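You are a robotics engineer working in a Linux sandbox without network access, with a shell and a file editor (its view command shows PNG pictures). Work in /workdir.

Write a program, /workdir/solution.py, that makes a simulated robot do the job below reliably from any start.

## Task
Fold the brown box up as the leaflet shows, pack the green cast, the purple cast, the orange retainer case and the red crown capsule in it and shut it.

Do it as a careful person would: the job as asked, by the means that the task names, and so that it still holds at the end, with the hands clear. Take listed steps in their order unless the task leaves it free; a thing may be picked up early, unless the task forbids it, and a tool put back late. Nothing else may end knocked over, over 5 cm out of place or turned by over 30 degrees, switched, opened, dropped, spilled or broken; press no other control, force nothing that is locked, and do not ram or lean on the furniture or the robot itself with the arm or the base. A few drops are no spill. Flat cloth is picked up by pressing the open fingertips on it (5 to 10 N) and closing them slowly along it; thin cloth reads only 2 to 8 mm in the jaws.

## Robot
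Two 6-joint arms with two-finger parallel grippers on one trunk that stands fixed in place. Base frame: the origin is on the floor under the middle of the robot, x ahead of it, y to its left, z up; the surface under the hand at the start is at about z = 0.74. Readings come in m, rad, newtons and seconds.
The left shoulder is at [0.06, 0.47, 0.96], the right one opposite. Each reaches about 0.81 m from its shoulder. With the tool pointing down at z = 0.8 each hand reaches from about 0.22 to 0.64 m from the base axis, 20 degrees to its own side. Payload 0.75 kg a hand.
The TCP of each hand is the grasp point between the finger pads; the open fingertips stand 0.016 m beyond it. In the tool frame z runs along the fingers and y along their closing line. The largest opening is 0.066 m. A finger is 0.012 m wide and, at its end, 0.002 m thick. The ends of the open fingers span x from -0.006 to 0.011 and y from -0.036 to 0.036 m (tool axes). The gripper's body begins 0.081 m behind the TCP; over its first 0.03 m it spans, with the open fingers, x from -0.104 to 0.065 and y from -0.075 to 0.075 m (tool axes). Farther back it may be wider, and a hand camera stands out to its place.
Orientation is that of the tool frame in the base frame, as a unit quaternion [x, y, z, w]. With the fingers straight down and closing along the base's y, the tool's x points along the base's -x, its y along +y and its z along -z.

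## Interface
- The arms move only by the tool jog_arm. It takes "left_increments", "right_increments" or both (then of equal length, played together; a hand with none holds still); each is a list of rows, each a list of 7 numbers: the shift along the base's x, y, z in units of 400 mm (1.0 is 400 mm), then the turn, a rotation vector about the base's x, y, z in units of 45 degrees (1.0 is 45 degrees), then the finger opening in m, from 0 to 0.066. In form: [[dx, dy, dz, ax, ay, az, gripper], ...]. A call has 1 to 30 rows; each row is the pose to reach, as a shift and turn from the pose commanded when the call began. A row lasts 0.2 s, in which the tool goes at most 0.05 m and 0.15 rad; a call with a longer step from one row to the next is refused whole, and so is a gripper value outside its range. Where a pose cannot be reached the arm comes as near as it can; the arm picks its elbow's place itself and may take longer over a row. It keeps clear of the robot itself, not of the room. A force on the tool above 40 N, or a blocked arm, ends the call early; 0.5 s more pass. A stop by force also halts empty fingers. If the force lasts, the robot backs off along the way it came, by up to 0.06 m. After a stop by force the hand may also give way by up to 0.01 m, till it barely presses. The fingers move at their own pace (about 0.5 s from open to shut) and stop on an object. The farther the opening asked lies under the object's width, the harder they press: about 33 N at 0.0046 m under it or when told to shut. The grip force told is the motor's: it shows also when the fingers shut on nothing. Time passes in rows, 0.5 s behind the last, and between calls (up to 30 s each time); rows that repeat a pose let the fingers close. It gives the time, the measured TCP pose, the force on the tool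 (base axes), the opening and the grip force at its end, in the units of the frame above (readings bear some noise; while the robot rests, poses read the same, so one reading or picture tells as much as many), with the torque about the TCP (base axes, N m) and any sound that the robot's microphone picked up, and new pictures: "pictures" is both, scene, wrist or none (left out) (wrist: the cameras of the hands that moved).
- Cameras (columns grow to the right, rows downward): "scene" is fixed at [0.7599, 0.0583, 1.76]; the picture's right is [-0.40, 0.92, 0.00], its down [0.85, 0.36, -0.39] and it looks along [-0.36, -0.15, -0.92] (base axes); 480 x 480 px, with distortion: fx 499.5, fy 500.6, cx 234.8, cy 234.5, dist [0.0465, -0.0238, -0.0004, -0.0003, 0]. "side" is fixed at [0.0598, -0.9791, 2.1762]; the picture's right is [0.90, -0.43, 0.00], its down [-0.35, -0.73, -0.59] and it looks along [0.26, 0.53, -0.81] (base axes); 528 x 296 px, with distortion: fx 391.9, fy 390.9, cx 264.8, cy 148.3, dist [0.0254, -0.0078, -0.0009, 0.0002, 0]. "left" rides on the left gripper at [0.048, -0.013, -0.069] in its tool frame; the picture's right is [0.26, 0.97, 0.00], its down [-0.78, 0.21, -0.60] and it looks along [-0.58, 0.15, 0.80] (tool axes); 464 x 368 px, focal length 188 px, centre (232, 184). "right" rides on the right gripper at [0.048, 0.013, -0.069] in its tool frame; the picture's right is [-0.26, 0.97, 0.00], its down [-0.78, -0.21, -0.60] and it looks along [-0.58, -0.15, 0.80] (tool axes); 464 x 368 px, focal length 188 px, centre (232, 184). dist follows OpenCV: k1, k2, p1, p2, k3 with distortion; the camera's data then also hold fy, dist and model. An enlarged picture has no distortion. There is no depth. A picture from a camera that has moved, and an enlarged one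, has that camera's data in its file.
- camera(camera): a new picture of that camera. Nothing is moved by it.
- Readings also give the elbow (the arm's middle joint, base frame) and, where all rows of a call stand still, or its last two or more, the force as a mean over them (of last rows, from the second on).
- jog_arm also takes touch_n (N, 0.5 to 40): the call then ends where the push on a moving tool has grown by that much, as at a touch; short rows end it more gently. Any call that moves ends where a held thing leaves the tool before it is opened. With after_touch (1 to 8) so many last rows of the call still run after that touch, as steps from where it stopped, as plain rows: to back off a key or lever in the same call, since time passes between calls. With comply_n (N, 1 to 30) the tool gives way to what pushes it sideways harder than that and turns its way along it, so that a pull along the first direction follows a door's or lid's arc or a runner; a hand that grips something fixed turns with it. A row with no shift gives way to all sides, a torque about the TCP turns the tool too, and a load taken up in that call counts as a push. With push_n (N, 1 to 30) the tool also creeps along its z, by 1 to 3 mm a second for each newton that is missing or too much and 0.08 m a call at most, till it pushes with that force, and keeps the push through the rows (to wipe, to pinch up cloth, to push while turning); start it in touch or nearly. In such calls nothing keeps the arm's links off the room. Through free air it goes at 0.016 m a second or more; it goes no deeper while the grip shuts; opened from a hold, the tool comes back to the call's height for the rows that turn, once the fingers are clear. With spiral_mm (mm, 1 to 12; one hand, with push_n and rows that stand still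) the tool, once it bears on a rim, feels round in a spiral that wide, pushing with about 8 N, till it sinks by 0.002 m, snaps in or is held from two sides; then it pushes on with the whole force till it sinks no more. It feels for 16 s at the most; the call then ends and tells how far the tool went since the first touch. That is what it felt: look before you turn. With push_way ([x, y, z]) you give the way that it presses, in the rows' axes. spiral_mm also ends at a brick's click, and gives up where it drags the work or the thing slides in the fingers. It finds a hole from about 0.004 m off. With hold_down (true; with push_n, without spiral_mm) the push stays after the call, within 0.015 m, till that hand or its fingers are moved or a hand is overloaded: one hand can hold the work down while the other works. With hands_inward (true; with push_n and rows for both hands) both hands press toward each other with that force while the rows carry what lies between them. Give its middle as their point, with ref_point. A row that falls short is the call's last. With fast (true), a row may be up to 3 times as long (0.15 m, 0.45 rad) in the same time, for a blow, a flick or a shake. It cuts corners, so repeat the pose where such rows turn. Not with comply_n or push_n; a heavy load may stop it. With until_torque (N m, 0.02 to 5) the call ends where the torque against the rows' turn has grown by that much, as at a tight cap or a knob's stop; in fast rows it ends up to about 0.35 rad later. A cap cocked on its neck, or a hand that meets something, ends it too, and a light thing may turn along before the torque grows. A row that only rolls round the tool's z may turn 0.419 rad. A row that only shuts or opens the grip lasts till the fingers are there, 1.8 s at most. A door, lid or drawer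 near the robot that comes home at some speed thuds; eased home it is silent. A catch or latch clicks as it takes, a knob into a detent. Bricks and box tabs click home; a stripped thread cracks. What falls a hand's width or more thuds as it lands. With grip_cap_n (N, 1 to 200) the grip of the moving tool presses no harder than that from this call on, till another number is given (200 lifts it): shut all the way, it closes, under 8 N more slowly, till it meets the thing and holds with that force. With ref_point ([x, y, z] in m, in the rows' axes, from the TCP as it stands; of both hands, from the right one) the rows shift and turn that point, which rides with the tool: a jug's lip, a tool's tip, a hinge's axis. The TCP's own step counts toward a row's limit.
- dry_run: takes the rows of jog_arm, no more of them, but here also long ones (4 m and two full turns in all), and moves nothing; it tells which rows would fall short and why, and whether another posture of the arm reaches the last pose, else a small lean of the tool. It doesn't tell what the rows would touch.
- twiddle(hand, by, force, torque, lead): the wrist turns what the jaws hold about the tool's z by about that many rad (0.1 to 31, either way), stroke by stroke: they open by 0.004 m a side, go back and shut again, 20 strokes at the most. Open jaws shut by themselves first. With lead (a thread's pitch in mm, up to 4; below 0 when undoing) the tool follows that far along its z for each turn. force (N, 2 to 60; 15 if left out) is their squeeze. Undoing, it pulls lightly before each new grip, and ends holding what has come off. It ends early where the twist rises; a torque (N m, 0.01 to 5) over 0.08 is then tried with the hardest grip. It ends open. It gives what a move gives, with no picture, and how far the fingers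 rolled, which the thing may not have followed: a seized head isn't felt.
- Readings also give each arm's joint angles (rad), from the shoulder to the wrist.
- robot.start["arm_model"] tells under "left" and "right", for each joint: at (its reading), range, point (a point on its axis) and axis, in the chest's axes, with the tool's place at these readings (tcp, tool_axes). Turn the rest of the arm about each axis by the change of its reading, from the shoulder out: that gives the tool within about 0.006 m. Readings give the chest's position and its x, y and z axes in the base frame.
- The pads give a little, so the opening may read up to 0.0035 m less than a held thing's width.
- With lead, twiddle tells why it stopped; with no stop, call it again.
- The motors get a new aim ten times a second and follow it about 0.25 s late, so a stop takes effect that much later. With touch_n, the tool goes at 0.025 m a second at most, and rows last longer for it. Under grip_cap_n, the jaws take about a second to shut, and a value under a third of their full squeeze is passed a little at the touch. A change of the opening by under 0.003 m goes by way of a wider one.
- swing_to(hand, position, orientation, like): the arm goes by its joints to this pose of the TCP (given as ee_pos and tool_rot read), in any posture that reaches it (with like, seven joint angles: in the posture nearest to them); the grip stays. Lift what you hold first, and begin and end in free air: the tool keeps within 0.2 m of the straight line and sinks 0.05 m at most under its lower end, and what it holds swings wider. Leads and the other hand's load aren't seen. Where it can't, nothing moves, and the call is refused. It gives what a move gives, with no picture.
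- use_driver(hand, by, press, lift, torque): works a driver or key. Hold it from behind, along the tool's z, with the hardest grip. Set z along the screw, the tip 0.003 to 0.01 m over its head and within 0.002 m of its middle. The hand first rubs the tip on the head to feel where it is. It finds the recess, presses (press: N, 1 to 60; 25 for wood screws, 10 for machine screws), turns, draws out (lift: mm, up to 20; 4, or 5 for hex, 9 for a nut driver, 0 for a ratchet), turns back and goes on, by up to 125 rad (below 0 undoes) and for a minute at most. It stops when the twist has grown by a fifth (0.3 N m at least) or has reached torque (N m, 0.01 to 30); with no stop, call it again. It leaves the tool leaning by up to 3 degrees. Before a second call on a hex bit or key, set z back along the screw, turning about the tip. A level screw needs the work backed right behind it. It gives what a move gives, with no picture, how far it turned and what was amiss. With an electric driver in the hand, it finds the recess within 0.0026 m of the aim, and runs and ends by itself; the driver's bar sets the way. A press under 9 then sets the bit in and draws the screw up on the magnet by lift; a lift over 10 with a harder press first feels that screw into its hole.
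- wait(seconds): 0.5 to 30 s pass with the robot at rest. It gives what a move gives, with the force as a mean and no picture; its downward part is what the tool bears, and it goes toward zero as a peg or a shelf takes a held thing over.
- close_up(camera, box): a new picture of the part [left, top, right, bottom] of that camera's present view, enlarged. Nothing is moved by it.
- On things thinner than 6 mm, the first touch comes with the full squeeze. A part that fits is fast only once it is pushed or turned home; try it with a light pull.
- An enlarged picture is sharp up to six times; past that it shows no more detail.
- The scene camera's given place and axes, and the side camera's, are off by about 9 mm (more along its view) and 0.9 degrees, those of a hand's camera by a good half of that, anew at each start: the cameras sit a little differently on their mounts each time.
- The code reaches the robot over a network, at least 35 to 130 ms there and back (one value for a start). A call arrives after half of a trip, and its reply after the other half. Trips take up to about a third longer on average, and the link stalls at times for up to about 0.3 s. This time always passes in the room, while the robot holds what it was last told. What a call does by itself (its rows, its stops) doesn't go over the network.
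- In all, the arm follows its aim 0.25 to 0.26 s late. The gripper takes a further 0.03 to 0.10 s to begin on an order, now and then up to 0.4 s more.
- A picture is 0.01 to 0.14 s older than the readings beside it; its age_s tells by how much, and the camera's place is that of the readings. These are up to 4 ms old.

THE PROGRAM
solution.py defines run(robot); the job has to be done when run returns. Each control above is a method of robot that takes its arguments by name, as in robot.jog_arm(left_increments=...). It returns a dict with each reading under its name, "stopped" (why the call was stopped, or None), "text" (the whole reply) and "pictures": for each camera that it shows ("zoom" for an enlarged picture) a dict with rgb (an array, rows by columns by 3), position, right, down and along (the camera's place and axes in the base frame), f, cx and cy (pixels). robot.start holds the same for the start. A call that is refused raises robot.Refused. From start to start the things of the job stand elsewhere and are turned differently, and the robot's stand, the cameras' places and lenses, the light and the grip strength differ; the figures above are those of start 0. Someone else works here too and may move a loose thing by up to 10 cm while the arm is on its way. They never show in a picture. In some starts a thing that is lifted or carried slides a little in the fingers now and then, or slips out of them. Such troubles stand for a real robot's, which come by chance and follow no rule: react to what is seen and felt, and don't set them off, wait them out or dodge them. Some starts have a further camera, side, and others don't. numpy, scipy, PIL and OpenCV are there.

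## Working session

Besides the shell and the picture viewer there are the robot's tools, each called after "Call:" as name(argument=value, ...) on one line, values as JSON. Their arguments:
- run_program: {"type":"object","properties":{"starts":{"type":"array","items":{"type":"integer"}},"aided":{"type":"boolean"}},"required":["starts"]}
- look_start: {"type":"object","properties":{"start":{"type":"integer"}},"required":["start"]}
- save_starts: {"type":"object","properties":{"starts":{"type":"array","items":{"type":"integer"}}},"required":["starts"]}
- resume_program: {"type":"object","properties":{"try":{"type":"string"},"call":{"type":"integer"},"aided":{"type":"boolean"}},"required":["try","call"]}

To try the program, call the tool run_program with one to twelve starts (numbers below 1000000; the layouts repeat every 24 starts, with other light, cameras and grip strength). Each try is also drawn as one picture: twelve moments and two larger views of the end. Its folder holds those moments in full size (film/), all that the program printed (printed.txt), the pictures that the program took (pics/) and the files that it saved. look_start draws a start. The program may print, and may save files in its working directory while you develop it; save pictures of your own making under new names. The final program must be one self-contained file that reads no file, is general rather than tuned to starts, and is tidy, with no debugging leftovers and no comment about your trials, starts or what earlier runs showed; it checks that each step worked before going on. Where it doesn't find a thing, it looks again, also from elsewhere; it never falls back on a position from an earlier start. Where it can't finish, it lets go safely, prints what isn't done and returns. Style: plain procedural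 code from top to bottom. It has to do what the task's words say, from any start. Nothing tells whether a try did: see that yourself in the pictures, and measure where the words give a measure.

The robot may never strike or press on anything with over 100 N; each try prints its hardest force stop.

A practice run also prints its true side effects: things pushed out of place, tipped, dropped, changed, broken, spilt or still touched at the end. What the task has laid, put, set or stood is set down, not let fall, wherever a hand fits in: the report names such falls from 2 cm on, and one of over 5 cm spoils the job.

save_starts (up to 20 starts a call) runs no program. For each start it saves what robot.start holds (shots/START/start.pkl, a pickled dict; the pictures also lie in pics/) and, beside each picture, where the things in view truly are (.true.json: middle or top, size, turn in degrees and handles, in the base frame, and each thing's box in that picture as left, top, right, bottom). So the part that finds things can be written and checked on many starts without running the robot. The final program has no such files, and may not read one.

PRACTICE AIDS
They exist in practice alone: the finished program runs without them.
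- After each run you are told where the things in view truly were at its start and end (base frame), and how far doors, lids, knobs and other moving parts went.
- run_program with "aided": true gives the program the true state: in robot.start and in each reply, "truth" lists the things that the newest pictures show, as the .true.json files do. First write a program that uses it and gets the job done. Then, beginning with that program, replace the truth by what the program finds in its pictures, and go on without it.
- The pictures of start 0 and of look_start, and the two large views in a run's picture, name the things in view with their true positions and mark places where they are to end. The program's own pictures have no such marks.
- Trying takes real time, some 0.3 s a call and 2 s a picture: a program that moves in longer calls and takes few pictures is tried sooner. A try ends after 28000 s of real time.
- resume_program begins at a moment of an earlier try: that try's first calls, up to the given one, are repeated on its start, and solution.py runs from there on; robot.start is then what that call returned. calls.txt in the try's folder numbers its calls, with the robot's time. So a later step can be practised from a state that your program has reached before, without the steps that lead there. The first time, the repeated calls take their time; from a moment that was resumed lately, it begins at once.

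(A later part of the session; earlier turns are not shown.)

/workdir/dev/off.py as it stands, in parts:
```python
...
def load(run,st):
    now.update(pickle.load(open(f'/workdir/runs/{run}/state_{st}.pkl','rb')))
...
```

Call:
run_program(starts=[1,4,6,10,11,13,16,19], aided=true)

```text
start 1: the program ran to its end; ended at 487 s after 262 calls; force stops 0; side effects: none; picture: runs/046_start1/film.png
truly, at the start (base frame, m): brown box middle [0.355, 0.014, 0.741], turned -31.0 degrees; green cast middle [0.367, -0.23, 0.758], turned -87.0 degrees; brown box inside top [0.356, 0.015, 0.743], turned -31.0 degrees; purple cast middle [0.473, -0.309, 0.758], turned -87.0 degrees; orange retainer case middle [0.47, -0.223, 0.757], turned -87.0 degrees; red crown capsule middle [0.373, -0.319, 0.755], turned -87.0 degrees; teal t-shirt middle [0.386, -0.55, 0.785], its own corners (two of the hem, then the upper outer ends) [[0.43, -0.414, 0.746], [0.404, -0.55, 0.745], [0.309, -0.464, 0.747], [0.465, -0.48, 0.745]], the middle of its top edge [0.377, -0.69, 0.753], 13% lying open; dispatch tray middle [0.42, -0.269, 0.746], turned -87.0 degrees; brown box left side middle [0.257, 0.073, 0.741], turned to 0.0 degrees (shut 90.0, open 0.0); grey laundry basket middle [0.515, -0.55, 0.765], turned -90.0 degrees; brown box left front ear middle [0.202, -0.019, 0.741], turned to -0.0 degrees (shut 90.0, open 0.0); brown box front wall middle [0.301, -0.076, 0.741], turned to -0.0 degrees (shut 90.0, open 0.0); brown box left back ear middle [0.311, 0.161, 0.741], turned to 0.0 degrees (shut 90.0, open 0.0); brown box wall top middle [0.288, -0.098, 0.741], turned to -0.0 degrees (shut 90.0, open 0.0); brown box back wall middle [0.409, 0.103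, 0.741], turned to -0.0 degrees (shut 90.0, open 0.0); brown box right front ear middle [0.397, -0.137, 0.741], turned to -0.0 degrees (shut 90.0, open 0.0)
truly, at the end (base frame, m): brown box middle [0.384, 0.03, 0.741], turned -4.0 degrees; green cast middle [0.367, -0.23, 0.758], turned -87.0 degrees; brown box inside top [0.384, 0.031, 0.743], turned -4.0 degrees; purple cast middle [0.473, -0.309, 0.758], turned -87.0 degrees; orange retainer case middle [0.47, -0.223, 0.757], turned -87.0 degrees; red crown capsule middle [0.373, -0.319, 0.755], turned -87.0 degrees; teal t-shirt middle [0.386, -0.55, 0.785], its own corners (two of the hem, then the upper outer ends) [[0.43, -0.414, 0.746], [0.404, -0.55, 0.745], [0.309, -0.464, 0.747], [0.465, -0.48, 0.745]], the middle of its top edge [0.377, -0.69, 0.753], 13% lying open; folded teal t-shirt middle [0.452, 0.503, 0.769], turned -89.0 degrees; brown box lid flap middle [0.402, 0.327, 0.742], turned to 0.5 degrees (shut 90.0, open 0.0); brown box left lid wing middle [0.293, 0.242, 0.742], turned to 0.3 degrees (shut 90.0, open 0.0); folded teal t-shirt middle [0.457, 0.507, 0.749], turned -91.0 degrees; dispatch tray middle [0.42, -0.269, 0.746], turned -87.0 degrees; brown box lid middle [0.397, 0.232, 0.742], turned to -0.0 degrees (shut 90.0, open 0.0); brown box left back ear middle [0.289, 0.138, 0.764], turned to -21.2 degrees (shut 90.0, open 0.0); grey laundry basket middle [0.515, -0.55, 0.765], turned -90.0 degrees; brown box right lid wing middle [0.501, 0.229, 0.742], turned to 1.2 degrees (shut 90.0, open 0.0)
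truly, parts that move: brown box left side turns from 90 (shut) to 0 (open) degrees: 0 at the start, -0.1 to 150 on the way, 88.4 at the end; brown box left front ear turns from 90 (shut) to 0 (open) degrees: -0 at the start, -41.7 to 0.3 on the way, -21.2 at the end; brown box front wall turns from 90 (shut) to 0 (open) degrees: -0 at the start, -0.1 to 1.8 on the way, 0 at the end; brown box left back ear turns from 90 (shut) to 0 (open) degrees: 0 at the start, -41.7 to 0.1 on the way, -21.2 at the end; brown box wall top turns from 90 (shut) to 0 (open) degrees: -0 at the start, -0 to 1.3 on the way, 1.2 at the end; brown box back wall turns from 90 (shut) to 0 (open) degrees: -0 at the start, -0.1 to 13.7 on the way, 0 at the end; brown box right front ear turns from 90 (shut) to 0 (open) degrees: -0 at the start, -74.1 to 137.5 on the way, 81.8 at the end; brown box left lid wing turns from 90 (shut) to 0 (open) degrees: 0 at the start, 0 to 0.3 on the way, 0.3 at the end

start 4: the program ran to its end; ended at 517 s after 284 calls; force stops 1, the hardest at 40 N; side effects: none; picture: runs/046_start4/film.png
truly, at the start (base frame, m): brown box middle [0.32, 0.013, 0.741], turned -12.0 degrees; green cast middle [0.433, -0.315, 0.758], turned 85.0 degrees; brown box inside top [0.32, 0.014, 0.743], turned -12.0 degrees; purple cast middle [0.339, -0.222, 0.758], turned 85.0 degrees; orange retainer case middle [0.33, -0.307, 0.757], turned 85.0 degrees; red crown capsule middle [0.439, -0.226, 0.755], turned 85.0 degrees; brown box front wall middle [0.299, -0.09, 0.741], turned to -0.0 degrees (shut 90.0, open 0.0); brown box wall top middle [0.294, -0.115, 0.741], turned to -0.0 degrees (shut 90.0, open 0.0); brown box left side middle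 [0.208, 0.035, 0.741], turned to 0.0 degrees (shut 90.0, open 0.0); brown box left front ear middle [0.187, -0.069, 0.741], turned to -0.0 degrees (shut 90.0, open 0.0); brown box inner wall middle [0.289, -0.14, 0.741], turned to 0.0 degrees (shut 90.0, open 0.0); brown box right side middle [0.432, -0.01, 0.741], turned to 0.0 degrees (shut 90.0, open 0.0); brown box back wall middle [0.341, 0.115, 0.741], turned to -0.0 degrees (shut 90.0, open 0.0); brown box right front ear middle [0.41, -0.115, 0.741], turned to -0.0 degrees (shut 90.0, open 0.0); teal t-shirt middle [0.336, -0.55, 0.785], its own corners (two of the hem, then the upper outer ends) [[0.38, -0.414, 0.746], [0.354, -0.55, 0.745], [0.259, -0.464, 0.747], [0.415, -0.48, 0.745]], the middle of its top edge [0.327, -0.69, 0.753], 13% lying open; brown box left back ear middle [0.229, 0.137, 0.741], turned to 0.0 degrees (shut 90.0, open 0.0)
truly, at the end (base frame, m): brown box middle [0.386, 0.03, 0.741], turned -3.0 degrees; green cast middle [0.433, -0.315, 0.758], turned 85.0 degrees; brown box inside top [0.386, 0.032, 0.743], turned -3.0 degrees; purple cast middle [0.339, -0.222, 0.758], turned 85.0 degrees; orange retainer case middle [0.33, -0.307, 0.757], turned 85.0 degrees; red crown capsule middle [0.439, -0.226, 0.755], turned 85.0 degrees; teal t-shirt middle [0.336, -0.55, 0.785], its own corners (two of the hem, then the upper outer ends) [[0.38, -0.414, 0.746], [0.354, -0.55, 0.745], [0.259, -0.464, 0.747], [0.415, -0.48, 0.745]], the middle of its top edge [0.327, -0.69, 0.753], 13% lying open; folded teal t-shirt middle [0.402, 0.503, 0.769], turned -89.0 degrees; folded teal t-shirt middle [0.407, 0.507, 0.749], turned -91.0 degrees; brown box lid flap middle [0.403, 0.328,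 0.742], turned to 0.5 degrees (shut 90.0, open 0.0); brown box left lid wing middle [0.294, 0.242, 0.742], turned to 0.4 degrees (shut 90.0, open 0.0); dispatch tray middle [0.385, -0.268, 0.746], turned 85.0 degrees; brown box lid middle [0.398, 0.233, 0.742], turned to -0.1 degrees (shut 90.0, open 0.0); grey laundry basket middle [0.465, -0.55, 0.765], turned -90.0 degrees; brown box left back ear middle [0.292, 0.138, 0.764], turned to -17.9 degrees (shut 90.0, open 0.0); brown box right lid wing middle [0.502, 0.23, 0.742], turned to 1.2 degrees (shut 90.0, open 0.0)
truly, parts that move: brown box front wall turns from 90 (shut) to 0 (open) degrees: -0 at the start, -0.1 to 2.2 on the way, 0 at the end; brown box wall top turns from 90 (shut) to 0 (open) degrees: -0 at the start, -0 to 1.1 on the way, 1 at the end; brown box left side turns from 90 (shut) to 0 (open) degrees: 0 at the start, -0.2 to 148.5 on the way, 87.6 at the end; brown box left front ear turns from 90 (shut) to 0 (open) degrees: -0 at the start, -35.4 to 0.2 on the way, -17.9 at the end; brown box inner wall turns from 90 (shut) to 0 (open) degrees: 0 at the start, 0 to 0 on the way, -0 at the end; brown box right side turns from 90 (shut) to 0 (open) degrees: 0 at the start, 0 to 157.9 on the way, 92 at the end; brown box back wall turns from 90 (shut) to 0 (open) degrees: -0 at the start, -0.2 to 13.5 on the way, 0.1 at the end; brown box right front ear turns from 90 (shut) to 0 (open) degrees: -0 at the start, -69.6 to 137.7 on the way, 81.9 at the end

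start 6: the program ran to its end; ended at 497 s after 277 calls; force stops 0; side effects: none; picture: runs/046_start6/film.png
truly, at the start (base frame, m): brown box middle [0.395, 0.009, 0.741], turned 3.0 degrees; green cast middle [0.509, -0.306, 0.758], turned 94.0 degrees; brown box inside top [0.395, 0.011, 0.743], turned 3.0 degrees; purple cast middle [0.402, -0.229, 0.758], turned 94.0 degrees; orange retainer case middle [0.406, -0.315, 0.757], turned 94.0 degrees; red crown capsule middle [0.502, -0.217, 0.755], turned 94.0 degrees; teal t-shirt middle [0.436, -0.55, 0.785], its own corners (two of the hem, then the upper outer ends) [[0.48, -0.414, 0.746], [0.454, -0.55, 0.745], [0.359, -0.464, 0.747], [0.515, -0.48, 0.745]], the middle of its top edge [0.427, -0.69, 0.753], 13% lying open; dispatch tray middle [0.455, -0.267, 0.746], turned 94.0 degrees; grey laundry basket middle [0.565, -0.55, 0.765], turned -90.0 degrees; brown box left side middle [0.281, 0.004, 0.741], turned to 0.0 degrees (shut 90.0, open 0.0); brown box left back ear middle [0.277, 0.107, 0.741], turned to 0.0 degrees (shut 90.0, open 0.0); brown box left front ear middle [0.286, -0.103, 0.741], turned to -0.0 degrees (shut 90.0, open 0.0); brown box back wall middle [0.39, 0.113, 0.741], turned to -0.0 degrees (shut 90.0, open 0.0); brown box inner wall middle [0.402, -0.147, 0.741], turned to 0.0 degrees (shut 90.0, open 0.0); brown box front wall middle [0.4, -0.095, 0.741], turned to -0.0 degrees (shut 90.0, open 0.0); brown box left lid wing middle [0.282, 0.21, 0.741], turned to 0.0 degrees (shut 90.0, open 0.0)
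truly, at the end (base frame, m): brown box middle [0.385, 0.027, 0.741], turned -2.0 degrees; green cast middle [0.509, -0.306, 0.758], turned 94.0 degrees; brown box inside top [0.386, 0.029, 0.743], turned -2.0 degrees; purple cast middle [0.402, -0.229, 0.758], turned 94.0 degrees; orange retainer case middle [0.406, -0.315, 0.757], turned 94.0 degrees; red crown capsule middle [0.502, -0.217, 0.755], turned 94.0 degrees; brown box lid flap middle [0.397, 0.325, 0.742], turned to 0.4 degrees (shut 90.0, open 0.0); teal t-shirt middle [0.436, -0.55, 0.785], its own corners (two of the hem, then the upper outer ends) [[0.48, -0.414, 0.746], [0.454, -0.55, 0.745], [0.359, -0.464, 0.747], [0.515, -0.48, 0.745]], the middle of its top edge [0.427, -0.69, 0.753], 13% lying open; brown box left lid wing middle [0.29, 0.237, 0.742], turned to 1.0 degrees (shut 90.0, open 0.0); folded teal t-shirt middle [0.502, 0.503, 0.769], turned -89.0 degrees; brown box lid middle [0.394, 0.23, 0.742], turned to -0.1 degrees (shut 90.0, open 0.0); folded teal t-shirt middle [0.507, 0.507, 0.749], turned -91.0 degrees; dispatch tray middle [0.455, -0.267, 0.746], turned 94.0 degrees; brown box left back ear middle [0.289, 0.133, 0.764], turned to -20.6 degrees (shut 90.0, open 0.0); brown box right lid wing middle [0.498, 0.229, 0.742], turned to 1.2 degrees (shut 90.0, open 0.0); brown box back wall middle [0.39, 0.131, 0.742], turned to 0.1 degrees (shut 90.0, open 0.0)
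truly, parts that move: brown box left side turns from 90 (shut) to 0 (open) degrees: 0 at the start, 0 to 149.5 on the way, 88.6 at the end; brown box left back ear turns from 90 (shut) to 0 (open) degrees: 0 at the start, -41.3 to 1.4 on the way, -20.6 at the end; brown box left front ear turns from 90 (shut) to 0 (open) degrees: -0 at the start, -41.4 to 0.1 on the way, -20.6 at the end; brown box back wall turns from 90 (shut) to 0 (open) degrees: -0 at the start, -0.1 to 13.3 on the way, 0.1 at the end; brown box inner wall turns from 90 (shut) to 0 (open) degrees: 0 at the start, 0 to 0 on the way, -0 at the end; brown box front wall turns from 90 (shut) to 0 (open) degrees: -0 at the start, -0.1 to 1.9 on the way, -0 at the end; brown box left lid wing turns from 90 (shut) to 0 (open) degrees: 0 at the start, 0 to 1.3 on the way, 1 at the end; brown box lid flap turns from 90 (shut) to 0 (open) degrees: 0 at the start, 0 to 0.5 on the way, 0.4 at the end

start 10: the program ran to its end; ended at 584 s after 309 calls; force stops 0; side effects: none; picture: runs/046_start10/film.png
truly, at the start (base frame, m): brown box middle [0.478, 0.019, 0.741], turned 4.0 degrees; green cast middle [0.409, -0.228, 0.758], turned -94.0 degrees; brown box inside top [0.478, 0.021, 0.743], turned 4.0 degrees; purple cast middle [0.505, -0.319, 0.758], turned -94.0 degrees; orange retainer case middle [0.512, -0.233, 0.757], turned -94.0 degrees; red crown capsule middle [0.405, -0.317, 0.755], turned -94.0 degrees; brown box left side middle [0.365, 0.012, 0.741], turned to 0.0 degrees (shut 90.0, open 0.0); brown box left front ear middle [0.372, -0.095, 0.741], turned to -0.0 degrees (shut 90.0, open 0.0); brown box left back ear middle [0.358, 0.115, 0.741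], turned to 0.0 degrees (shut 90.0, open 0.0); teal t-shirt middle [0.386, -0.55, 0.785], its own corners (two of the hem, then the upper outer ends) [[0.43, -0.414, 0.746], [0.404, -0.55, 0.745], [0.309, -0.464, 0.747], [0.465, -0.48, 0.745]], the middle of its top edge [0.377, -0.69, 0.753], 13% lying open; brown box front wall middle [0.485, -0.085, 0.741], turned to -0.0 degrees (shut 90.0, open 0.0); brown box wall top middle [0.487, -0.111, 0.741], turned to -0.0 degrees (shut 90.0, open 0.0); brown box inner wall middle [0.489, -0.136, 0.741], turned to 0.0 degrees (shut 90.0, open 0.0); brown box back wall middle [0.472, 0.123, 0.741], turned to -0.0 degrees (shut 90.0, open 0.0); brown box left lid wing middle [0.361, 0.218, 0.741], turned to 0.0 degrees (shut 90.0, open 0.0); grey laundry basket middle [0.515, -0.55, 0.765], turned -90.0 degrees
truly, at the end (base frame, m): brown box middle [0.384, 0.033, 0.741], turned -3.0 degrees; green cast middle [0.409, -0.228, 0.758], turned -94.0 degrees; brown box inside top [0.384, 0.034, 0.743], turned -3.0 degrees; purple cast middle [0.505, -0.319, 0.758], turned -94.0 degrees; orange retainer case middle [0.512, -0.233, 0.757], turned -94.0 degrees; red crown capsule middle [0.405, -0.317, 0.755], turned -94.0 degrees; teal t-shirt middle [0.386, -0.55, 0.785], its own corners (two of the hem, then the upper outer ends) [[0.43, -0.414, 0.746], [0.404, -0.55, 0.745], [0.309, -0.464, 0.747], [0.465, -0.48, 0.745]], the middle of its top edge [0.377, -0.69, 0.753], 13% lying open; brown box lid flap middle [0.397, 0.33, 0.742], turned to 0.4 degrees (shut 90.0, open 0.0); folded teal t-shirt middle [0.452, 0.503, 0.769], turned -89.0 degrees; brown box left lid wing middle [0.289, 0.243, 0.742], turned to 0.3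 degrees (shut 90.0, open 0.0); folded teal t-shirt middle [0.457, 0.507, 0.749], turned -91.0 degrees; brown box lid middle [0.393, 0.236, 0.742], turned to -0.0 degrees (shut 90.0, open 0.0); dispatch tray middle [0.458, -0.274, 0.746], turned -94.0 degrees; brown box left back ear middle [0.287, 0.138, 0.764], turned to -24.6 degrees (shut 90.0, open 0.0); grey laundry basket middle [0.515, -0.55, 0.765], turned -90.0 degrees; brown box right lid wing middle [0.497, 0.234, 0.742], turned to 1.2 degrees (shut 90.0, open 0.0)
truly, parts that move: brown box left side turns from 90 (shut) to 0 (open) degrees: 0 at the start, -0.1 to 151.1 on the way, 89.8 at the end; brown box left front ear turns from 90 (shut) to 0 (open) degrees: -0 at the start, -46.8 to 0.1 on the way, -24.6 at the end; brown box left back ear turns from 90 (shut) to 0 (open) degrees: 0 at the start, -46.8 to 0.1 on the way, -24.6 at the end; brown box front wall turns from 90 (shut) to 0 (open) degrees: -0 at the start, -0.1 to 1.8 on the way, 0 at the end; brown box wall top turns from 90 (shut) to 0 (open) degrees: -0 at the start, -0 to 1.3 on the way, 1.2 at the end; brown box inner wall turns from 90 (shut) to 0 (open) degrees: 0 at the start, 0 to 0 on the way, -0 at the end; brown box back wall turns from 90 (shut) to 0 (open) degrees: -0 at the start, -0.3 to 13.7 on the way, 0 at the end; brown box left lid wing turns from 90 (shut) to 0 (open) degrees: 0 at the start, 0 to 0.4 on the way, 0.3 at the end

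start 11: the program ran to its end; ended at 477 s after 266 calls; force stops 1, the hardest at 40 N; side effects: none; picture: runs/046_start11/film.png
truly, at the start (base frame, m): brown box middle [0.39, 0.0, 0.741], turned 2.0 degrees; green cast middle [0.363, -0.237, 0.758], turned -88.0 degrees; brown box inside top [0.39, 0.002, 0.743], turned 2.0 degrees; purple cast middle [0.468, -0.317, 0.758], turned -88.0 degrees; orange retainer case middle [0.466, -0.231, 0.757], turned -88.0 degrees; red crown capsule middle [0.368, -0.326, 0.755], turned -88.0 degrees; teal t-shirt middle [0.436, -0.55, 0.785], its own corners (two of the hem, then the upper outer ends) [[0.48, -0.414, 0.746], [0.455, -0.55, 0.745], [0.359, -0.464, 0.747], [0.515, -0.48, 0.745]], the middle of its top edge [0.427, -0.689, 0.753], 13% lying open; dispatch tray middle [0.416, -0.277, 0.746], turned -88.0 degrees; brown box back wall middle [0.386, 0.104, 0.741], turned to -0.0 degrees (shut 90.0, open 0.0); brown box left side middle [0.276, -0.005, 0.741], turned to 0.0 degrees (shut 90.0, open 0.0); brown box left back ear middle [0.272, 0.099, 0.741], turned to 0.0 degrees (shut 90.0, open 0.0); brown box front wall middle [0.394, -0.104, 0.741], turned to -0.0 degrees (shut 90.0, open 0.0); brown box right side middle [0.504, 0.005, 0.741], turned to 0.0 degrees (shut 90.0, open 0.0); grey laundry basket middle [0.565, -0.55, 0.765], turned -90.0 degrees; brown box left front ear middle [0.28, -0.111, 0.741], turned to -0.0 degrees (shut 90.0, open 0.0); brown box wall top middle [0.395, -0.13, 0.741], turned to -0.0 degrees (shut 90.0, open 0.0)
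truly, at the end (base frame, m): brown box middle [0.389, 0.03, 0.741], turned -3.0 degrees; green cast middle [0.363, -0.237, 0.758], turned -88.0 degrees; brown box inside top [0.389, 0.032, 0.743], turned -3.0 degrees; purple cast middle [0.468, -0.317, 0.758], turned -88.0 degrees; orange retainer case middle [0.466, -0.231, 0.757], turned -88.0 degrees; red crown capsule middle [0.368, -0.326, 0.755], turned -88.0 degrees; teal t-shirt middle [0.436, -0.55, 0.785], its own corners (two of the hem, then the upper outer ends) [[0.48, -0.414, 0.746], [0.455, -0.55, 0.745], [0.359, -0.464, 0.747], [0.515, -0.48, 0.745]], the middle of its top edge [0.427, -0.689, 0.753], 13% lying open; brown box lid flap middle [0.403, 0.327, 0.742], turned to 0.5 degrees (shut 90.0, open 0.0); brown box left lid wing middle [0.294, 0.241, 0.742], turned to 0.4 degrees (shut 90.0, open 0.0); dispatch tray middle [0.416, -0.277, 0.746], turned -88.0 degrees; folded teal t-shirt middle [0.501, 0.503, 0.769], turned -89.0 degrees; brown box lid middle [0.398, 0.233, 0.742], turned to -0.0 degrees (shut 90.0, open 0.0); folded teal t-shirt middle [0.507, 0.507, 0.749], turned -91.0 degrees; brown box left back ear middle [0.291, 0.136, 0.764], turned to -24.5 degrees (shut 90.0, open 0.0); brown box right lid wing middle [0.503, 0.231, 0.742], turned to 1.2 degrees (shut 90.0, open 0.0); grey laundry basket middle [0.565, -0.55, 0.765], turned -90.0 degrees
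truly, parts that move: brown box back wall turns from 90 (shut) to 0 (open) degrees: -0 at the start, -0.1 to 12.6 on the way, 0 at the end; brown box left side turns from 90 (shut) to 0 (open) degrees: 0 at the start, -0.1 to 151 on the way, 89.5 at the end; brown box left back ear turns from 90 (shut) to 0 (open) degrees: 0 at the start, -46.5 to 0.1 on the way, -24.5 at the end; brown box front wall turns from 90 (shut) to 0 (open) degrees: -0 at the start, -0.1 to 1.9 on the way, 0 at the end; brown box right side turns from 90 (shut) to 0 (open) degrees: 0 at the start, 0 to 153.9 on the way, 91.9 at the end; brown box left front ear turns from 90 (shut) to 0 (open) degrees: -0 at the start, -46.6 to 0.1 on the way, -24.5 at the end; brown box wall top turns from 90 (shut) to 0 (open) degrees: -0 at the start, -0 to 1.3 on the way, 1.2 at the end; brown box lid flap turns from 90 (shut) to 0 (open) degrees: 0 at the start, 0 to 0.6 on the way, 0.5 at the end

start 13: the program ran to its end; ended at 471 s after 260 calls; force stops 0; side effects: none; picture: runs/046_start13/film.png
truly, at the start (base frame, m): brown box middle [0.359, 0.021, 0.741], turned -7.0 degrees; green cast middle [0.35, -0.239, 0.758], turned -85.0 degrees; brown box inside top [0.36, 0.023, 0.743], turned -7.0 degrees; purple cast middle [0.459, -0.314, 0.758], turned -85.0 degrees; orange retainer case middle [0.453, -0.228, 0.757], turned -85.0 degrees; red crown capsule middle [0.359, -0.327, 0.755], turned -85.0 degrees; teal t-shirt middle [0.386, -0.55, 0.785], its own corners (two of the hem, then the upper outer ends) [[0.43, -0.414, 0.746], [0.404, -0.55, 0.745], [0.309, -0.464, 0.747], [0.465, -0.48, 0.745]], the middle of its top edge [0.377, -0.69, 0.753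], 13% lying open; brown box back wall middle [0.373, 0.124, 0.741], turned to -0.0 degrees (shut 90.0, open 0.0); brown box left side middle [0.246, 0.036, 0.741], turned to 0.0 degrees (shut 90.0, open 0.0); brown box front wall middle [0.346, -0.082, 0.741], turned to -0.0 degrees (shut 90.0, open 0.0); brown box right side middle [0.473, 0.006, 0.741], turned to 0.0 degrees (shut 90.0, open 0.0); brown box wall top middle [0.343, -0.108, 0.741], turned to -0.0 degrees (shut 90.0, open 0.0); brown box left back ear middle [0.26, 0.138, 0.741], turned to 0.0 degrees (shut 90.0, open 0.0); brown box left front ear middle [0.233, -0.07, 0.741], turned to -0.0 degrees (shut 90.0, open 0.0); brown box right back ear middle [0.486, 0.109, 0.741], turned to 0.0 degrees (shut 90.0, open 0.0); brown box inner wall middle [0.339, -0.133, 0.741], turned to 0.0 degrees (shut 90.0, open 0.0)
truly, at the end (base frame, m): brown box middle [0.381, 0.028, 0.741], turned -1.0 degrees; green cast middle [0.35, -0.239, 0.758], turned -85.0 degrees; brown box inside top [0.381, 0.029, 0.743], turned -1.0 degrees; purple cast middle [0.459, -0.314, 0.758], turned -85.0 degrees; orange retainer case middle [0.453, -0.228, 0.757], turned -85.0 degrees; red crown capsule middle [0.359, -0.327, 0.755], turned -85.0 degrees; teal t-shirt middle [0.386, -0.55, 0.785], its own corners (two of the hem, then the upper outer ends) [[0.43, -0.414, 0.746], [0.404, -0.55, 0.745], [0.309, -0.464, 0.747], [0.465, -0.48, 0.745]], the middle of its top edge [0.377, -0.69, 0.753], 13% lying open; brown box lid flap middle [0.388, 0.326, 0.742], turned to 0.5 degrees (shut 90.0, open 0.0); folded teal t-shirt middle [0.452, 0.503, 0.769], turned -89.0 degrees; brown box left lid wing middle [0.282, 0.236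, 0.742], turned to 0.3 degrees (shut 90.0, open 0.0); folded teal t-shirt middle [0.457, 0.507, 0.749], turned -91.0 degrees; dispatch tray middle [0.405, -0.276, 0.746], turned -85.0 degrees; brown box lid middle [0.386, 0.231, 0.742], turned to -0.1 degrees (shut 90.0, open 0.0); brown box left back ear middle [0.282, 0.132, 0.764], turned to -22.2 degrees (shut 90.0, open 0.0); grey laundry basket middle [0.515, -0.55, 0.765], turned -90.0 degrees; brown box right lid wing middle [0.49, 0.231, 0.742], turned to 1.2 degrees (shut 90.0, open 0.0)
truly, parts that move: brown box back wall turns from 90 (shut) to 0 (open) degrees: -0 at the start, -0.1 to 13.4 on the way, 0.1 at the end; brown box left side turns from 90 (shut) to 0 (open) degrees: 0 at the start, -0.1 to 150.4 on the way, 88.5 at the end; brown box front wall turns from 90 (shut) to 0 (open) degrees: -0 at the start, -0.1 to 1.8 on the way, -0 at the end; brown box right side turns from 90 (shut) to 0 (open) degrees: 0 at the start, 0 to 150.8 on the way, 90.3 at the end; brown box wall top turns from 90 (shut) to 0 (open) degrees: -0 at the start, -0 to 1.3 on the way, 1.2 at the end; brown box left back ear turns from 90 (shut) to 0 (open) degrees: 0 at the start, -43.4 to 0.1 on the way, -22.2 at the end; brown box left front ear turns from 90 (shut) to 0 (open) degrees: -0 at the start, -43.5 to 0.4 on the way, -22.2 at the end; brown box right back ear turns from 90 (shut) to 0 (open) degrees: 0 at the start, -45.8 to 2 on the way, -24.2 at the end

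start 16: the program ran to its end; ended at 511 s after 276 calls; force stops 0; side effects: none; picture: runs/046_start16/film.png
truly, at the start (base frame, m): brown box middle [0.446, 0.021, 0.741], turned 9.0 degrees; green cast middle [0.51, -0.312, 0.758], turned 91.0 degrees; brown box inside top [0.446, 0.023, 0.743], turned 9.0 degrees; purple cast middle [0.408, -0.229, 0.758], turned 91.0 degrees; orange retainer case middle [0.407, -0.315, 0.757], turned 91.0 degrees; red crown capsule middle [0.508, -0.223, 0.755], turned 91.0 degrees; brown box left back ear middle [0.317, 0.105, 0.741], turned to 0.0 degrees (shut 90.0, open 0.0); brown box left side middle [0.333, 0.003, 0.741], turned to 0.0 degrees (shut 90.0, open 0.0); brown box back wall middle [0.429, 0.124, 0.741], turned to -0.0 degrees (shut 90.0, open 0.0); brown box left lid wing middle [0.31, 0.208, 0.741], turned to 0.0 degrees (shut 90.0, open 0.0); brown box left front ear middle [0.35, -0.102, 0.741], turned to -0.0 degrees (shut 90.0, open 0.0); teal t-shirt middle [0.486, -0.55, 0.785], its own corners (two of the hem, then the upper outer ends) [[0.53, -0.414, 0.746], [0.504, -0.55, 0.745], [0.409, -0.464, 0.747], [0.565, -0.48, 0.745]], the middle of its top edge [0.477, -0.69, 0.753], 13% lying open; brown box lid middle [0.414, 0.222, 0.741], turned to 0.0 degrees (shut 90.0, open 0.0); brown box front wall middle [0.462, -0.082, 0.741], turned to -0.0 degrees (shut 90.0, open 0.0); brown box wall top middle [0.466, -0.107, 0.741], turned to -0.0 degrees (shut 90.0, open 0.0); brown box right back ear middle [0.542, 0.141, 0.741], turned to 0.0 degrees (shut 90.0, open 0.0)
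truly, at the end (base frame, m): brown box middle [0.382, 0.037, 0.741], turned -3.0 degrees; green cast middle [0.51, -0.312, 0.758], turned 91.0 degrees; brown box inside top [0.382, 0.038, 0.743], turned -3.0 degrees; purple cast middle [0.408, -0.229, 0.758], turned 91.0 degrees; orange retainer case middle [0.407, -0.315, 0.757], turned 91.0 degrees; red crown capsule middle [0.508, -0.223, 0.755], turned 91.0 degrees; brown box lid flap middle [0.395, 0.334, 0.742], turned to 0.7 degrees (shut 90.0, open 0.0); brown box left lid wing middle [0.287, 0.247, 0.742], turned to 0.3 degrees (shut 90.0, open 0.0); teal t-shirt middle [0.486, -0.55, 0.785], its own corners (two of the hem, then the upper outer ends) [[0.53, -0.414, 0.746], [0.504, -0.55, 0.745], [0.409, -0.464, 0.747], [0.565, -0.48, 0.745]], the middle of its top edge [0.477, -0.69, 0.753], 13% lying open; brown box lid middle [0.391, 0.24, 0.742], turned to -0.1 degrees (shut 90.0, open 0.0); dispatch tray middle [0.458, -0.27, 0.746], turned 91.0 degrees; brown box left back ear middle [0.286, 0.143, 0.764], turned to -19.9 degrees (shut 90.0, open 0.0); folded teal t-shirt middle [0.552, 0.502, 0.769], turned -89.0 degrees; folded teal t-shirt middle [0.557, 0.507, 0.749], turned -91.0 degrees; brown box right lid wing middle [0.495, 0.238, 0.742], turned to 1.2 degrees (shut 90.0, open 0.0); brown box back wall middle [0.387, 0.141, 0.742], turned to 0.0 degrees (shut 90.0, open 0.0)
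truly, parts that move: brown box left back ear turns from 90 (shut) to 0 (open) degrees: 0 at the start, -39.5 to 0.1 on the way, -19.9 at the end; brown box left side turns from 90 (shut) to 0 (open) degrees: 0 at the start, -0.3 to 149.4 on the way, 88.2 at the end; brown box back wall turns from 90 (shut) to 0 (open) degrees: -0 at the start, -0.2 to 13.7 on the way, 0 at the end; brown box left lid wing turns from 90 (shut) to 0 (open) degrees: 0 at the start, 0 to 0.3 on the way, 0.3 at the end; brown box left front ear turns from 90 (shut) to 0 (open) degrees: -0 at the start, -39.5 to 0.1 on the way, -19.9 at the end; brown box lid turns from 90 (shut) to 0 (open) degrees: 0 at the start, -0.2 to 3.4 on the way, -0.1 at the end; brown box front wall turns from 90 (shut) to 0 (open) degrees: -0 at the start, -0.1 to 1.9 on the way, 0 at the end; brown box wall top turns from 90 (shut) to 0 (open) degrees: -0 at the start, -0 to 0.7 on the way, 0.5 at the end

start 19: the program ran to its end; ended at 521 s after 284 calls; force stops 0; side effects: none; picture: runs/046_start19/film.png
truly, at the start (base frame, m): brown box middle [0.395, 0.032, 0.741], turned -20.0 degrees; green cast middle [0.391, -0.236, 0.758], turned -90.0 degrees; brown box inside top [0.395, 0.034, 0.743], turned -20.0 degrees; purple cast middle [0.494, -0.32, 0.758], turned -90.0 degrees; orange retainer case middle [0.495, -0.234, 0.757], turned -90.0 degrees; red crown capsule middle [0.393, -0.325, 0.755], turned -90.0 degrees; dispatch tray middle [0.443, -0.278, 0.746], turned -90.0 degrees; brown box left side middle [0.287, 0.071, 0.741], turned to 0.0 degrees (shut 90.0, open 0.0); brown box inner wall middle [0.342, -0.114, 0.741], turned to 0.0 degrees (shut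 90.0, open 0.0); brown box left front ear middle [0.251, -0.029, 0.741], turned to -0.0 degrees (shut 90.0, open 0.0); brown box wall top middle [0.35, -0.09, 0.741], turned to -0.0 degrees (shut 90.0, open 0.0); brown box front wall middle [0.359, -0.066, 0.741], turned to -0.0 degrees (shut 90.0, open 0.0); brown box left back ear middle [0.323, 0.168, 0.741], turned to 0.0 degrees (shut 90.0, open 0.0); brown box right front ear middle [0.465, -0.107, 0.741], turned to -0.0 degrees (shut 90.0, open 0.0); brown box back wall middle [0.43, 0.13, 0.741], turned to -0.0 degrees (shut 90.0, open 0.0); teal t-shirt middle [0.436, -0.55, 0.785], its own corners (two of the hem, then the upper outer ends) [[0.48, -0.414, 0.746], [0.454, -0.55, 0.745], [0.359, -0.464, 0.747], [0.515, -0.48, 0.745]], the middle of its top edge [0.427, -0.69, 0.753], 13% lying open
truly, at the end (base frame, m): brown box middle [0.39, 0.032, 0.741], turned -3.0 degrees; green cast middle [0.391, -0.236, 0.758], turned -90.0 degrees; brown box inside top [0.39, 0.033, 0.743], turned -3.0 degrees; purple cast middle [0.494, -0.32, 0.758], turned -90.0 degrees; orange retainer case middle [0.495, -0.234, 0.757], turned -90.0 degrees; red crown capsule middle [0.393, -0.325, 0.755], turned -90.0 degrees; brown box lid flap middle [0.408, 0.329, 0.742], turned to 0.5 degrees (shut 90.0, open 0.0); teal t-shirt middle [0.436, -0.55, 0.785], its own corners (two of the hem, then the upper outer ends) [[0.48, -0.414, 0.746], [0.454, -0.55, 0.745], [0.359, -0.464, 0.747], [0.515, -0.48, 0.745]], the middle of its top edge [0.427, -0.69, 0.753], 13% lying open; brown box left lid wing middle [0.299, 0.244, 0.742], turned to 0.3 degrees (shut 90.0, open 0.0); folded teal t-shirt middle [0.502, 0.503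, 0.769], turned -89.0 degrees; brown box lid middle [0.403, 0.235, 0.742], turned to -0.1 degrees (shut 90.0, open 0.0); folded teal t-shirt middle [0.507, 0.507, 0.749], turned -91.0 degrees; dispatch tray middle [0.443, -0.278, 0.746], turned -90.0 degrees; brown box left back ear middle [0.296, 0.14, 0.764], turned to -20.2 degrees (shut 90.0, open 0.0); brown box right lid wing middle [0.507, 0.231, 0.742], turned to 1.2 degrees (shut 90.0, open 0.0); brown box back wall middle [0.396, 0.136, 0.742], turned to 0.1 degrees (shut 90.0, open 0.0)
truly, parts that move: brown box left side turns from 90 (shut) to 0 (open) degrees: 0 at the start, -0.1 to 149.5 on the way, 88.4 at the end; brown box inner wall turns from 90 (shut) to 0 (open) degrees: 0 at the start, 0 to 0 on the way, -0 at the end; brown box left front ear turns from 90 (shut) to 0 (open) degrees: -0 at the start, -39.9 to 0.1 on the way, -20.2 at the end; brown box wall top turns from 90 (shut) to 0 (open) degrees: -0 at the start, -0 to 1.1 on the way, 1.1 at the end; brown box front wall turns from 90 (shut) to 0 (open) degrees: -0 at the start, -0.1 to 1.9 on the way, -0 at the end; brown box left back ear turns from 90 (shut) to 0 (open) degrees: 0 at the start, -39.8 to 0.1 on the way, -20.2 at the end; brown box right front ear turns from 90 (shut) to 0 (open) degrees: -0 at the start, -34.9 to 138.1 on the way, 82.2 at the end; brown box back wall turns from 90 (shut) to 0 (open) degrees: -0 at the start, -0.1 to 12.6 on the way, 0.1 at the end
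```

```bash
cd /workdir && sed -n '/turn in the far front/,$p' runs/046_start1/log.txt | cut -c1-170; for s in 1 4 6 10 11 13 16 19; do echo == $s; grep 'Trying\|>>\|calibrate' runs/046_start$s/log.txt | cut -c1-150 | sort | uniq -c; done
```

```text
## turn in the far front ear
   look  (405.5 28.4 -124.6) d(-2 -1 0.1)
   look  (386.2 29.3 -60.3) d(-1 -1 -0.5) fw=1
   refine   d(-1 -1 -0.5)
   check_pinch right  w1.9 d(-0 -1 0.5) ffe=-22
   pinch right  w1.9 d(-0 -1 0.5)
   check_pinch right  w2.5 d(-1 -1 -0.5) ffe=138 fs=89
  => True d(-1 -1 -0.5) ffe=82 fs=92
MARK 05 t 424.7
## turn in the near front ear
Trying to turn in the near front ear: a pose is out of the right hand's reach.
   look  (385.8 29.5 -57.8) d(-1 -1 -0.7)
   refine   d(-1 -1 -0.7)
Trying to turn in the near front ear: a pose is out of the right hand's reach.
   look  (385.5 30.0 -57.4) d(-1 -2 -0.7)
   refine   d(-0 -2 -0.7)
Trying to turn in the near front ear: a pose is out of the right hand's reach.
   look  (385.3 30.3 -57.0) d(-1 -1 -0.7)
   refine   d(-1 -1 -0.7)
Trying to turn in the near front ear: a pose is out of the right hand's reach.
   look  (384.9 30.8 -57.2) d(-1 -2 -0.7)
   refine   d(-1 -2 -0.7)
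Trying to turn in the near front ear: a pose is out of the right hand's reach.
  => False d(-1 -2 -0.7)
Not done: turn in the near front ear, raise the front wall, roll the inner wall over, turn in the far back ear, turn in the near back ear, raise the back wall, fold the f
== 1
      1    calibrate (312 210 200 160 170 99 162 143 131 150 127 153 109 312) [([-0.2, -0.5, 0.1], [-6.0, -2.0, 2.0]), ([0.1, -0.6, 0.0], [4.0, 3.0, -7.0])] 
      1 Trying to crease the sides: the left hand has no hold of the card.
      5 Trying to turn in the near front ear: a pose is out of the right hand's reach.
== 4
      1    >> stopped in row 3 (left hand): the force on the tool passed its limit at 40 N (the readings are from after the stop); the commanded pose is now t
      1    calibrate (353 197 213 188 159 98 179 180 162 164 123 155 149 353) [([-0.2, 0.6, -0.5], [-1.0, -6.0, -1.0]), ([0.4, 0.4, -0.2], [-8.0, 0.0, 3.0])] 
      1 Trying to crease the sides: the left hand has no hold of the card.
      5 Trying to turn in the near front ear: a pose is out of the right hand's reach.
== 6
      1    calibrate (285 171 166 152 164 133 136 174 145 123 145 153 123 285) [([0.0, 0.4, 0.0], [4.0, -4.0, 0.0]), ([-0.3, -0.9, -0.2], [4.0, -1.0, -9.0])] 
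      1 Trying to crease the sides: the left hand has no hold of the card.
      5 Trying to turn in the near front ear: a pose is out of the right hand's reach.
== 10
      1    calibrate (341 198 198 214 133 122 189 188 173 175 122 118 151 343) [([-0.3, 0.0, -0.5], [2.0, 1.0, 5.0]), ([0.1, -0.5, -0.3], [-7.0, 1.0, 12.0])] 
      1 Trying to crease the sides: the left hand has no hold of the card.
      5 Trying to turn in the near front ear: a pose is out of the right hand's reach.
== 11
      1    >> stopped in row 5 (left hand): the force on the tool passed its limit at 40 N (the readings are from after the stop); the commanded pose is now t
      1    calibrate (263 167 155 133 164 127 128 155 107 99 130 121 108 262) [([-0.1, -0.7, 0.1], [8.0, 4.0, -8.0]), ([-0.4, -0.8, -0.1], [0.0, -4.0, -3.0])]
      1 Trying to crease the sides: the left hand has no hold of the card.
      5 Trying to turn in the near front ear: a pose is out of the right hand's reach.
== 13
      1    calibrate (352 194 202 206 132 133 184 156 172 169 124 122 148 353) [([0.4, 0.8, 0.1], [-5.0, 2.0, 4.0]), ([-0.2, -0.0, -0.2], [4.0, 1.0, -4.0])] 
      1 Trying to crease the sides: the left hand has no hold of the card.
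      5 Trying to turn in the near front ear: a pose is out of the right hand's reach.
== 16
      1    calibrate (293 156 153 151 153 133 124 182 156 150 168 127 134 293) [([-0.3, -0.2, -0.4], [4.0, -5.0, -9.0]), ([0.1, 0.0, 0.3], [3.0, -0.0, -9.0])]
      1 Trying to crease the sides: the left hand has no hold of the card.
      5 Trying to turn in the near front ear: a pose is out of the right hand's reach.
== 19
      1    calibrate (305 194 175 171 156 90 170 147 123 145 128 154 105 305) [([-0.5, -0.7, -0.3], [-5.0, 0.0, -2.0]), ([-0.5, -0.2, -0.2], [-1.0, -1.0, -1.0
      1 Trying to crease the sides: the left hand has no hold of the card.
      5 Trying to turn in the near front ear: a pose is out of the right hand's reach.
```

```bash
cd /workdir && cat dev/fake.py; python3 - <<'E'
import pickle
s=pickle.load(open('shots/0/start.pkl','rb'))
print([(round(j['at'],2),j['range']) for j in s['arm_model']['right']['joints']] if 'joints' in s['arm_model']['right'] else s['arm_model']['right'])
E
```

```text
# offline kinematic run of the whole job: python3 dev/fake.py edge [first step]
import sys,pickle,numpy as np
sys.path.insert(0,'/workdir')
import solution as s
from scipy.spatial.transform import Rotation
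class Rb:
    start=pickle.load(open('/workdir/shots/1/start.pkl','rb'));Refused=KeyboardInterrupt
    def wait(**k): return now['reply']
s.begin(Rb);now=s.now;now['reply']=dict(Rb.start,text='click click');s.CHECK[0]=True;s.TRUTH[0]=False
def put(h,pose,w):
    now['reply'][h+'_tool_rot']=Rotation.from_matrix(pose[1]).as_quat();now['reply'][h+'_ee_pos']=pose[0]-pose[1]@s.TIP;now['reply'][h+'_gripper_width']=w;now[h]['grip']=w
def f(paths,grips=None,forces=None,rest=0,**o):
    for h,p in paths.items(): put(h,p[-1],np.atleast_1d((grips or {}).get(h,now[h]['grip']))[-1])
    return True
s._follow=f
for h in s.HANDS: now[h]["sure"]=True
s.track=lambda *a,**k:{n:99 for n in s.PANELS}
s.match_box=lambda *a:(1,now['box']);s.find_angle=lambda *a:90
s.check=s.ease=s.truth=s.overview=s.close_view=s.show=s.mark=s.grip=lambda *a,**k:1
s.take=lambda c,*a:{'camera':c}
s.find_thing=lambda n,p:(np.array([0.45,-0.3,0.05]),0.0005)
for h in s.HANDS: put(h,s.park_pose(h),s.OPEN)
now['edge']=float(sys.argv[1]);now['box']=np.array([0.4,0,0.1])
for st in s.job()[1:]: s.do(*st)
{'at': [0.54454, 0.02164, 0.0, 1.69227, 0.00105, 1.43658, 0.54297], 'range': [[-3.05433, 3.05433], [-1.81514, 1.22173], [0.0, 0.0], [0.03491, 3.10669], [-3.05433, 3.05433], [-1.8326, 2.19911], [-3.05433, 3.05433]], 'point': [[0.06, -0.47, -0.0481], [0.06, -0.47, 0.0], [0.06, -0.47, 0.0], [0.1165, -0.4358, 0.2986], [0.2858, -0.3333, 0.2701], [0.3705, -0.282, 0.2558], [0.3696, -0.2824, 0.1511]], 'axis': [[0.0, 0.0, 1.0], [-0.518, 0.8554, 0.0], [0.0, 0.0, 0.0], [-0.518, 0.8554, 0.0], [0.8466, 0.5127, -0.1426], [-0.5179, 0.8555, 0.001], [-0.0082, -0.0038, -1.0]], 'slides': [False, False, False, False, False, False, False], 'tcp': [0.3689, -0.2827, 0.0561], 'tool_axes': [[-1.0, -0.0005, 0.0074], [-0.0006, 1.0, -0.0038], [-0.0074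, -0.0038, -1.0]]}
```

```bash
cd /workdir && for s in 1 4 6 10 11 13 16 19; do echo == $s; sed -n '/crease the sides/,/MARK 02/p' runs/046_start$s/log.txt | grep -v 'look\|refine\|MARK\|##\|=>\|Trying' | cut -c1-110 ; done
```

```text
== 1
   catch_edge left (-277.0 226.9) w65.9 
   grip left 49.4  
   sweep left (44 206.4) w22.4 d(4 -7 -0.8) tilt2
   catch_edge left (-275.6 222.4) w65.9 
   grip left 64.6  
   sweep left (43 212.7) w39.1 d(24 -17 0.1) tilt43 fs=43 ns=6 bw=14 fw=6
   check_pinch left  w3.0 d(21 -15 0.1) tilt40 fs=40 ns=29
   check_pinch left  w1.9 d(5 -8 0.1) tilt21 fs=21 ns=75 bw=4 lid=4
== 4
   >> stopped in row 3 (left hand): the force on the tool passed its limit at 40 N (the readings are from afte
   catch_edge left (-228.3 227.0) w66.1 
   grip left 48.6  
   sweep left (45 203.9) w10.1 d(7 -8 -0.4)
   catch_edge left (-266.8 225.9) w66.1 
   grip left 51.4  
   sweep left (43 207.7) w26.2 d(28 -18 0.0) tilt43 fs=43 ns=6 bw=14 fw=5
   check_pinch left  w3.5 d(25 -16 0.0) tilt39 fs=39 ns=28
   check_pinch left  w2.1 d(10 -8 -1.0) tilt20 fs=20 ns=74 bw=4 lid=3
== 6
   catch_edge left (-181.8 227.4) w66.0 
   grip left 66.0  
   sweep left (43 215.6) w39.8 d(-2 -1 0.5) tilt3 fs=3
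   catch_edge left (-132.7 222.5) w66.0 
   grip left 65.3  
   sweep left (42 215.0) w45.6 d(23 -15 1.7) tilt43 fs=42 ns=6 bw=13 fw=5
   check_pinch left  w6.1 d(22 -15 1.7) tilt41 ns=22
   check_pinch left  w2.4 d(6 -8 0.7) tilt21 fs=21 ns=74 bw=4 lid=4
== 10
   catch_edge left (53.0 226.7) w66.0 
   grip left 63.0  
   sweep left (40 224.8) w63.4 d(18 -11 -0.5) tilt38 fs=38 ns=8 bw=11 fw=4
   catch_edge left (508.6 217.9) w65.8 
   grip left 51.4  
   sweep left (46 196.2) w2.4 d(23 -14 0.3) tilt44 fs=43 ns=32 bw=14 fw=5
   check_pinch left  w2.2 d(19 -11 0.3) tilt40 fs=39 ns=35
   check_pinch left  w1.9 d(3 -3 0.3) tilt24 fs=24 ns=74 bw=6 lid=3
== 11
   >> stopped in row 5 (left hand): the force on the tool passed its limit at 40 N (the readings are from afte
   catch_edge left (-119.9 227.3) w65.9 
   grip left 65.9  
   sweep left (44 214.5) w40.0 d(5 -4 0.3) tilt2
   catch_edge left (-59.8 224.1) w65.9 
   grip left 65.9  
   sweep left (41 219.3) w56.7 d(27 -15 0.8) tilt41 fs=40 ns=5 bw=13 fw=5
   check_pinch left  w3.2 d(26 -15 0.8) tilt40 ns=29
   check_pinch left  w2.1 d(11 -7 -0.2) tilt21 fs=20 ns=75 bw=4 lid=4
== 13
   catch_edge left (-23.3 227.3) w65.9 
   grip left 59.2  
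   sweep left (44 210.9) w30.4 d(-2 -6 0.3) tilt2
   catch_edge left (20.1 223.9) w65.9 
   grip left 63.6  
   sweep left (43 213.9) w40.1 d(20 -16 0.1) tilt43 fs=43 ns=6 bw=13 fw=6
   check_pinch left  w2.7 d(17 -14 0.1) tilt40 fs=40 ns=30
   check_pinch left  w1.9 d(1 -7 0.1) tilt20 fs=20 ns=77 bw=4 lid=3
== 16
   catch_edge left (-19.3 226.4) w66.0 
   grip left 52.4  
   sweep left (41 219.6) w47.6 d(19 -11 0.5) tilt37 fs=37 ns=11 bw=11 fw=4
   catch_edge left (-9.9 219.4) w66.0 
   grip left 62.9  
   sweep left (44 207.2) w30.9 d(22 -15 1.5) tilt43 fs=43 ns=10 bw=14 fw=5
   check_pinch left  w8.2 d(20 -14 1.5) tilt41 ns=16
   check_pinch left  w2.0 d(4 -6 1.5) tilt21 fs=21 ns=74 bw=4 lid=3
== 19
   catch_edge left (-236.7 227.4) w66.0 
   grip left 66.0  
   sweep left (47 207.2) w13.1 d(1 -0 -0.8)
   catch_edge left (-185.6 227.2) w66.0 
   grip left 66.0  
   sweep left (41 222.8) w60.2 d(21 -10 0.3) tilt41 fs=41 ns=5 bw=13 fw=5
   check_pinch left  w3.0 d(21 -11 0.3) tilt41 ns=29
   check_pinch left  w2.1 d(5 -4 -0.7) tilt20 fs=20 ns=76 bw=4 lid=4
```

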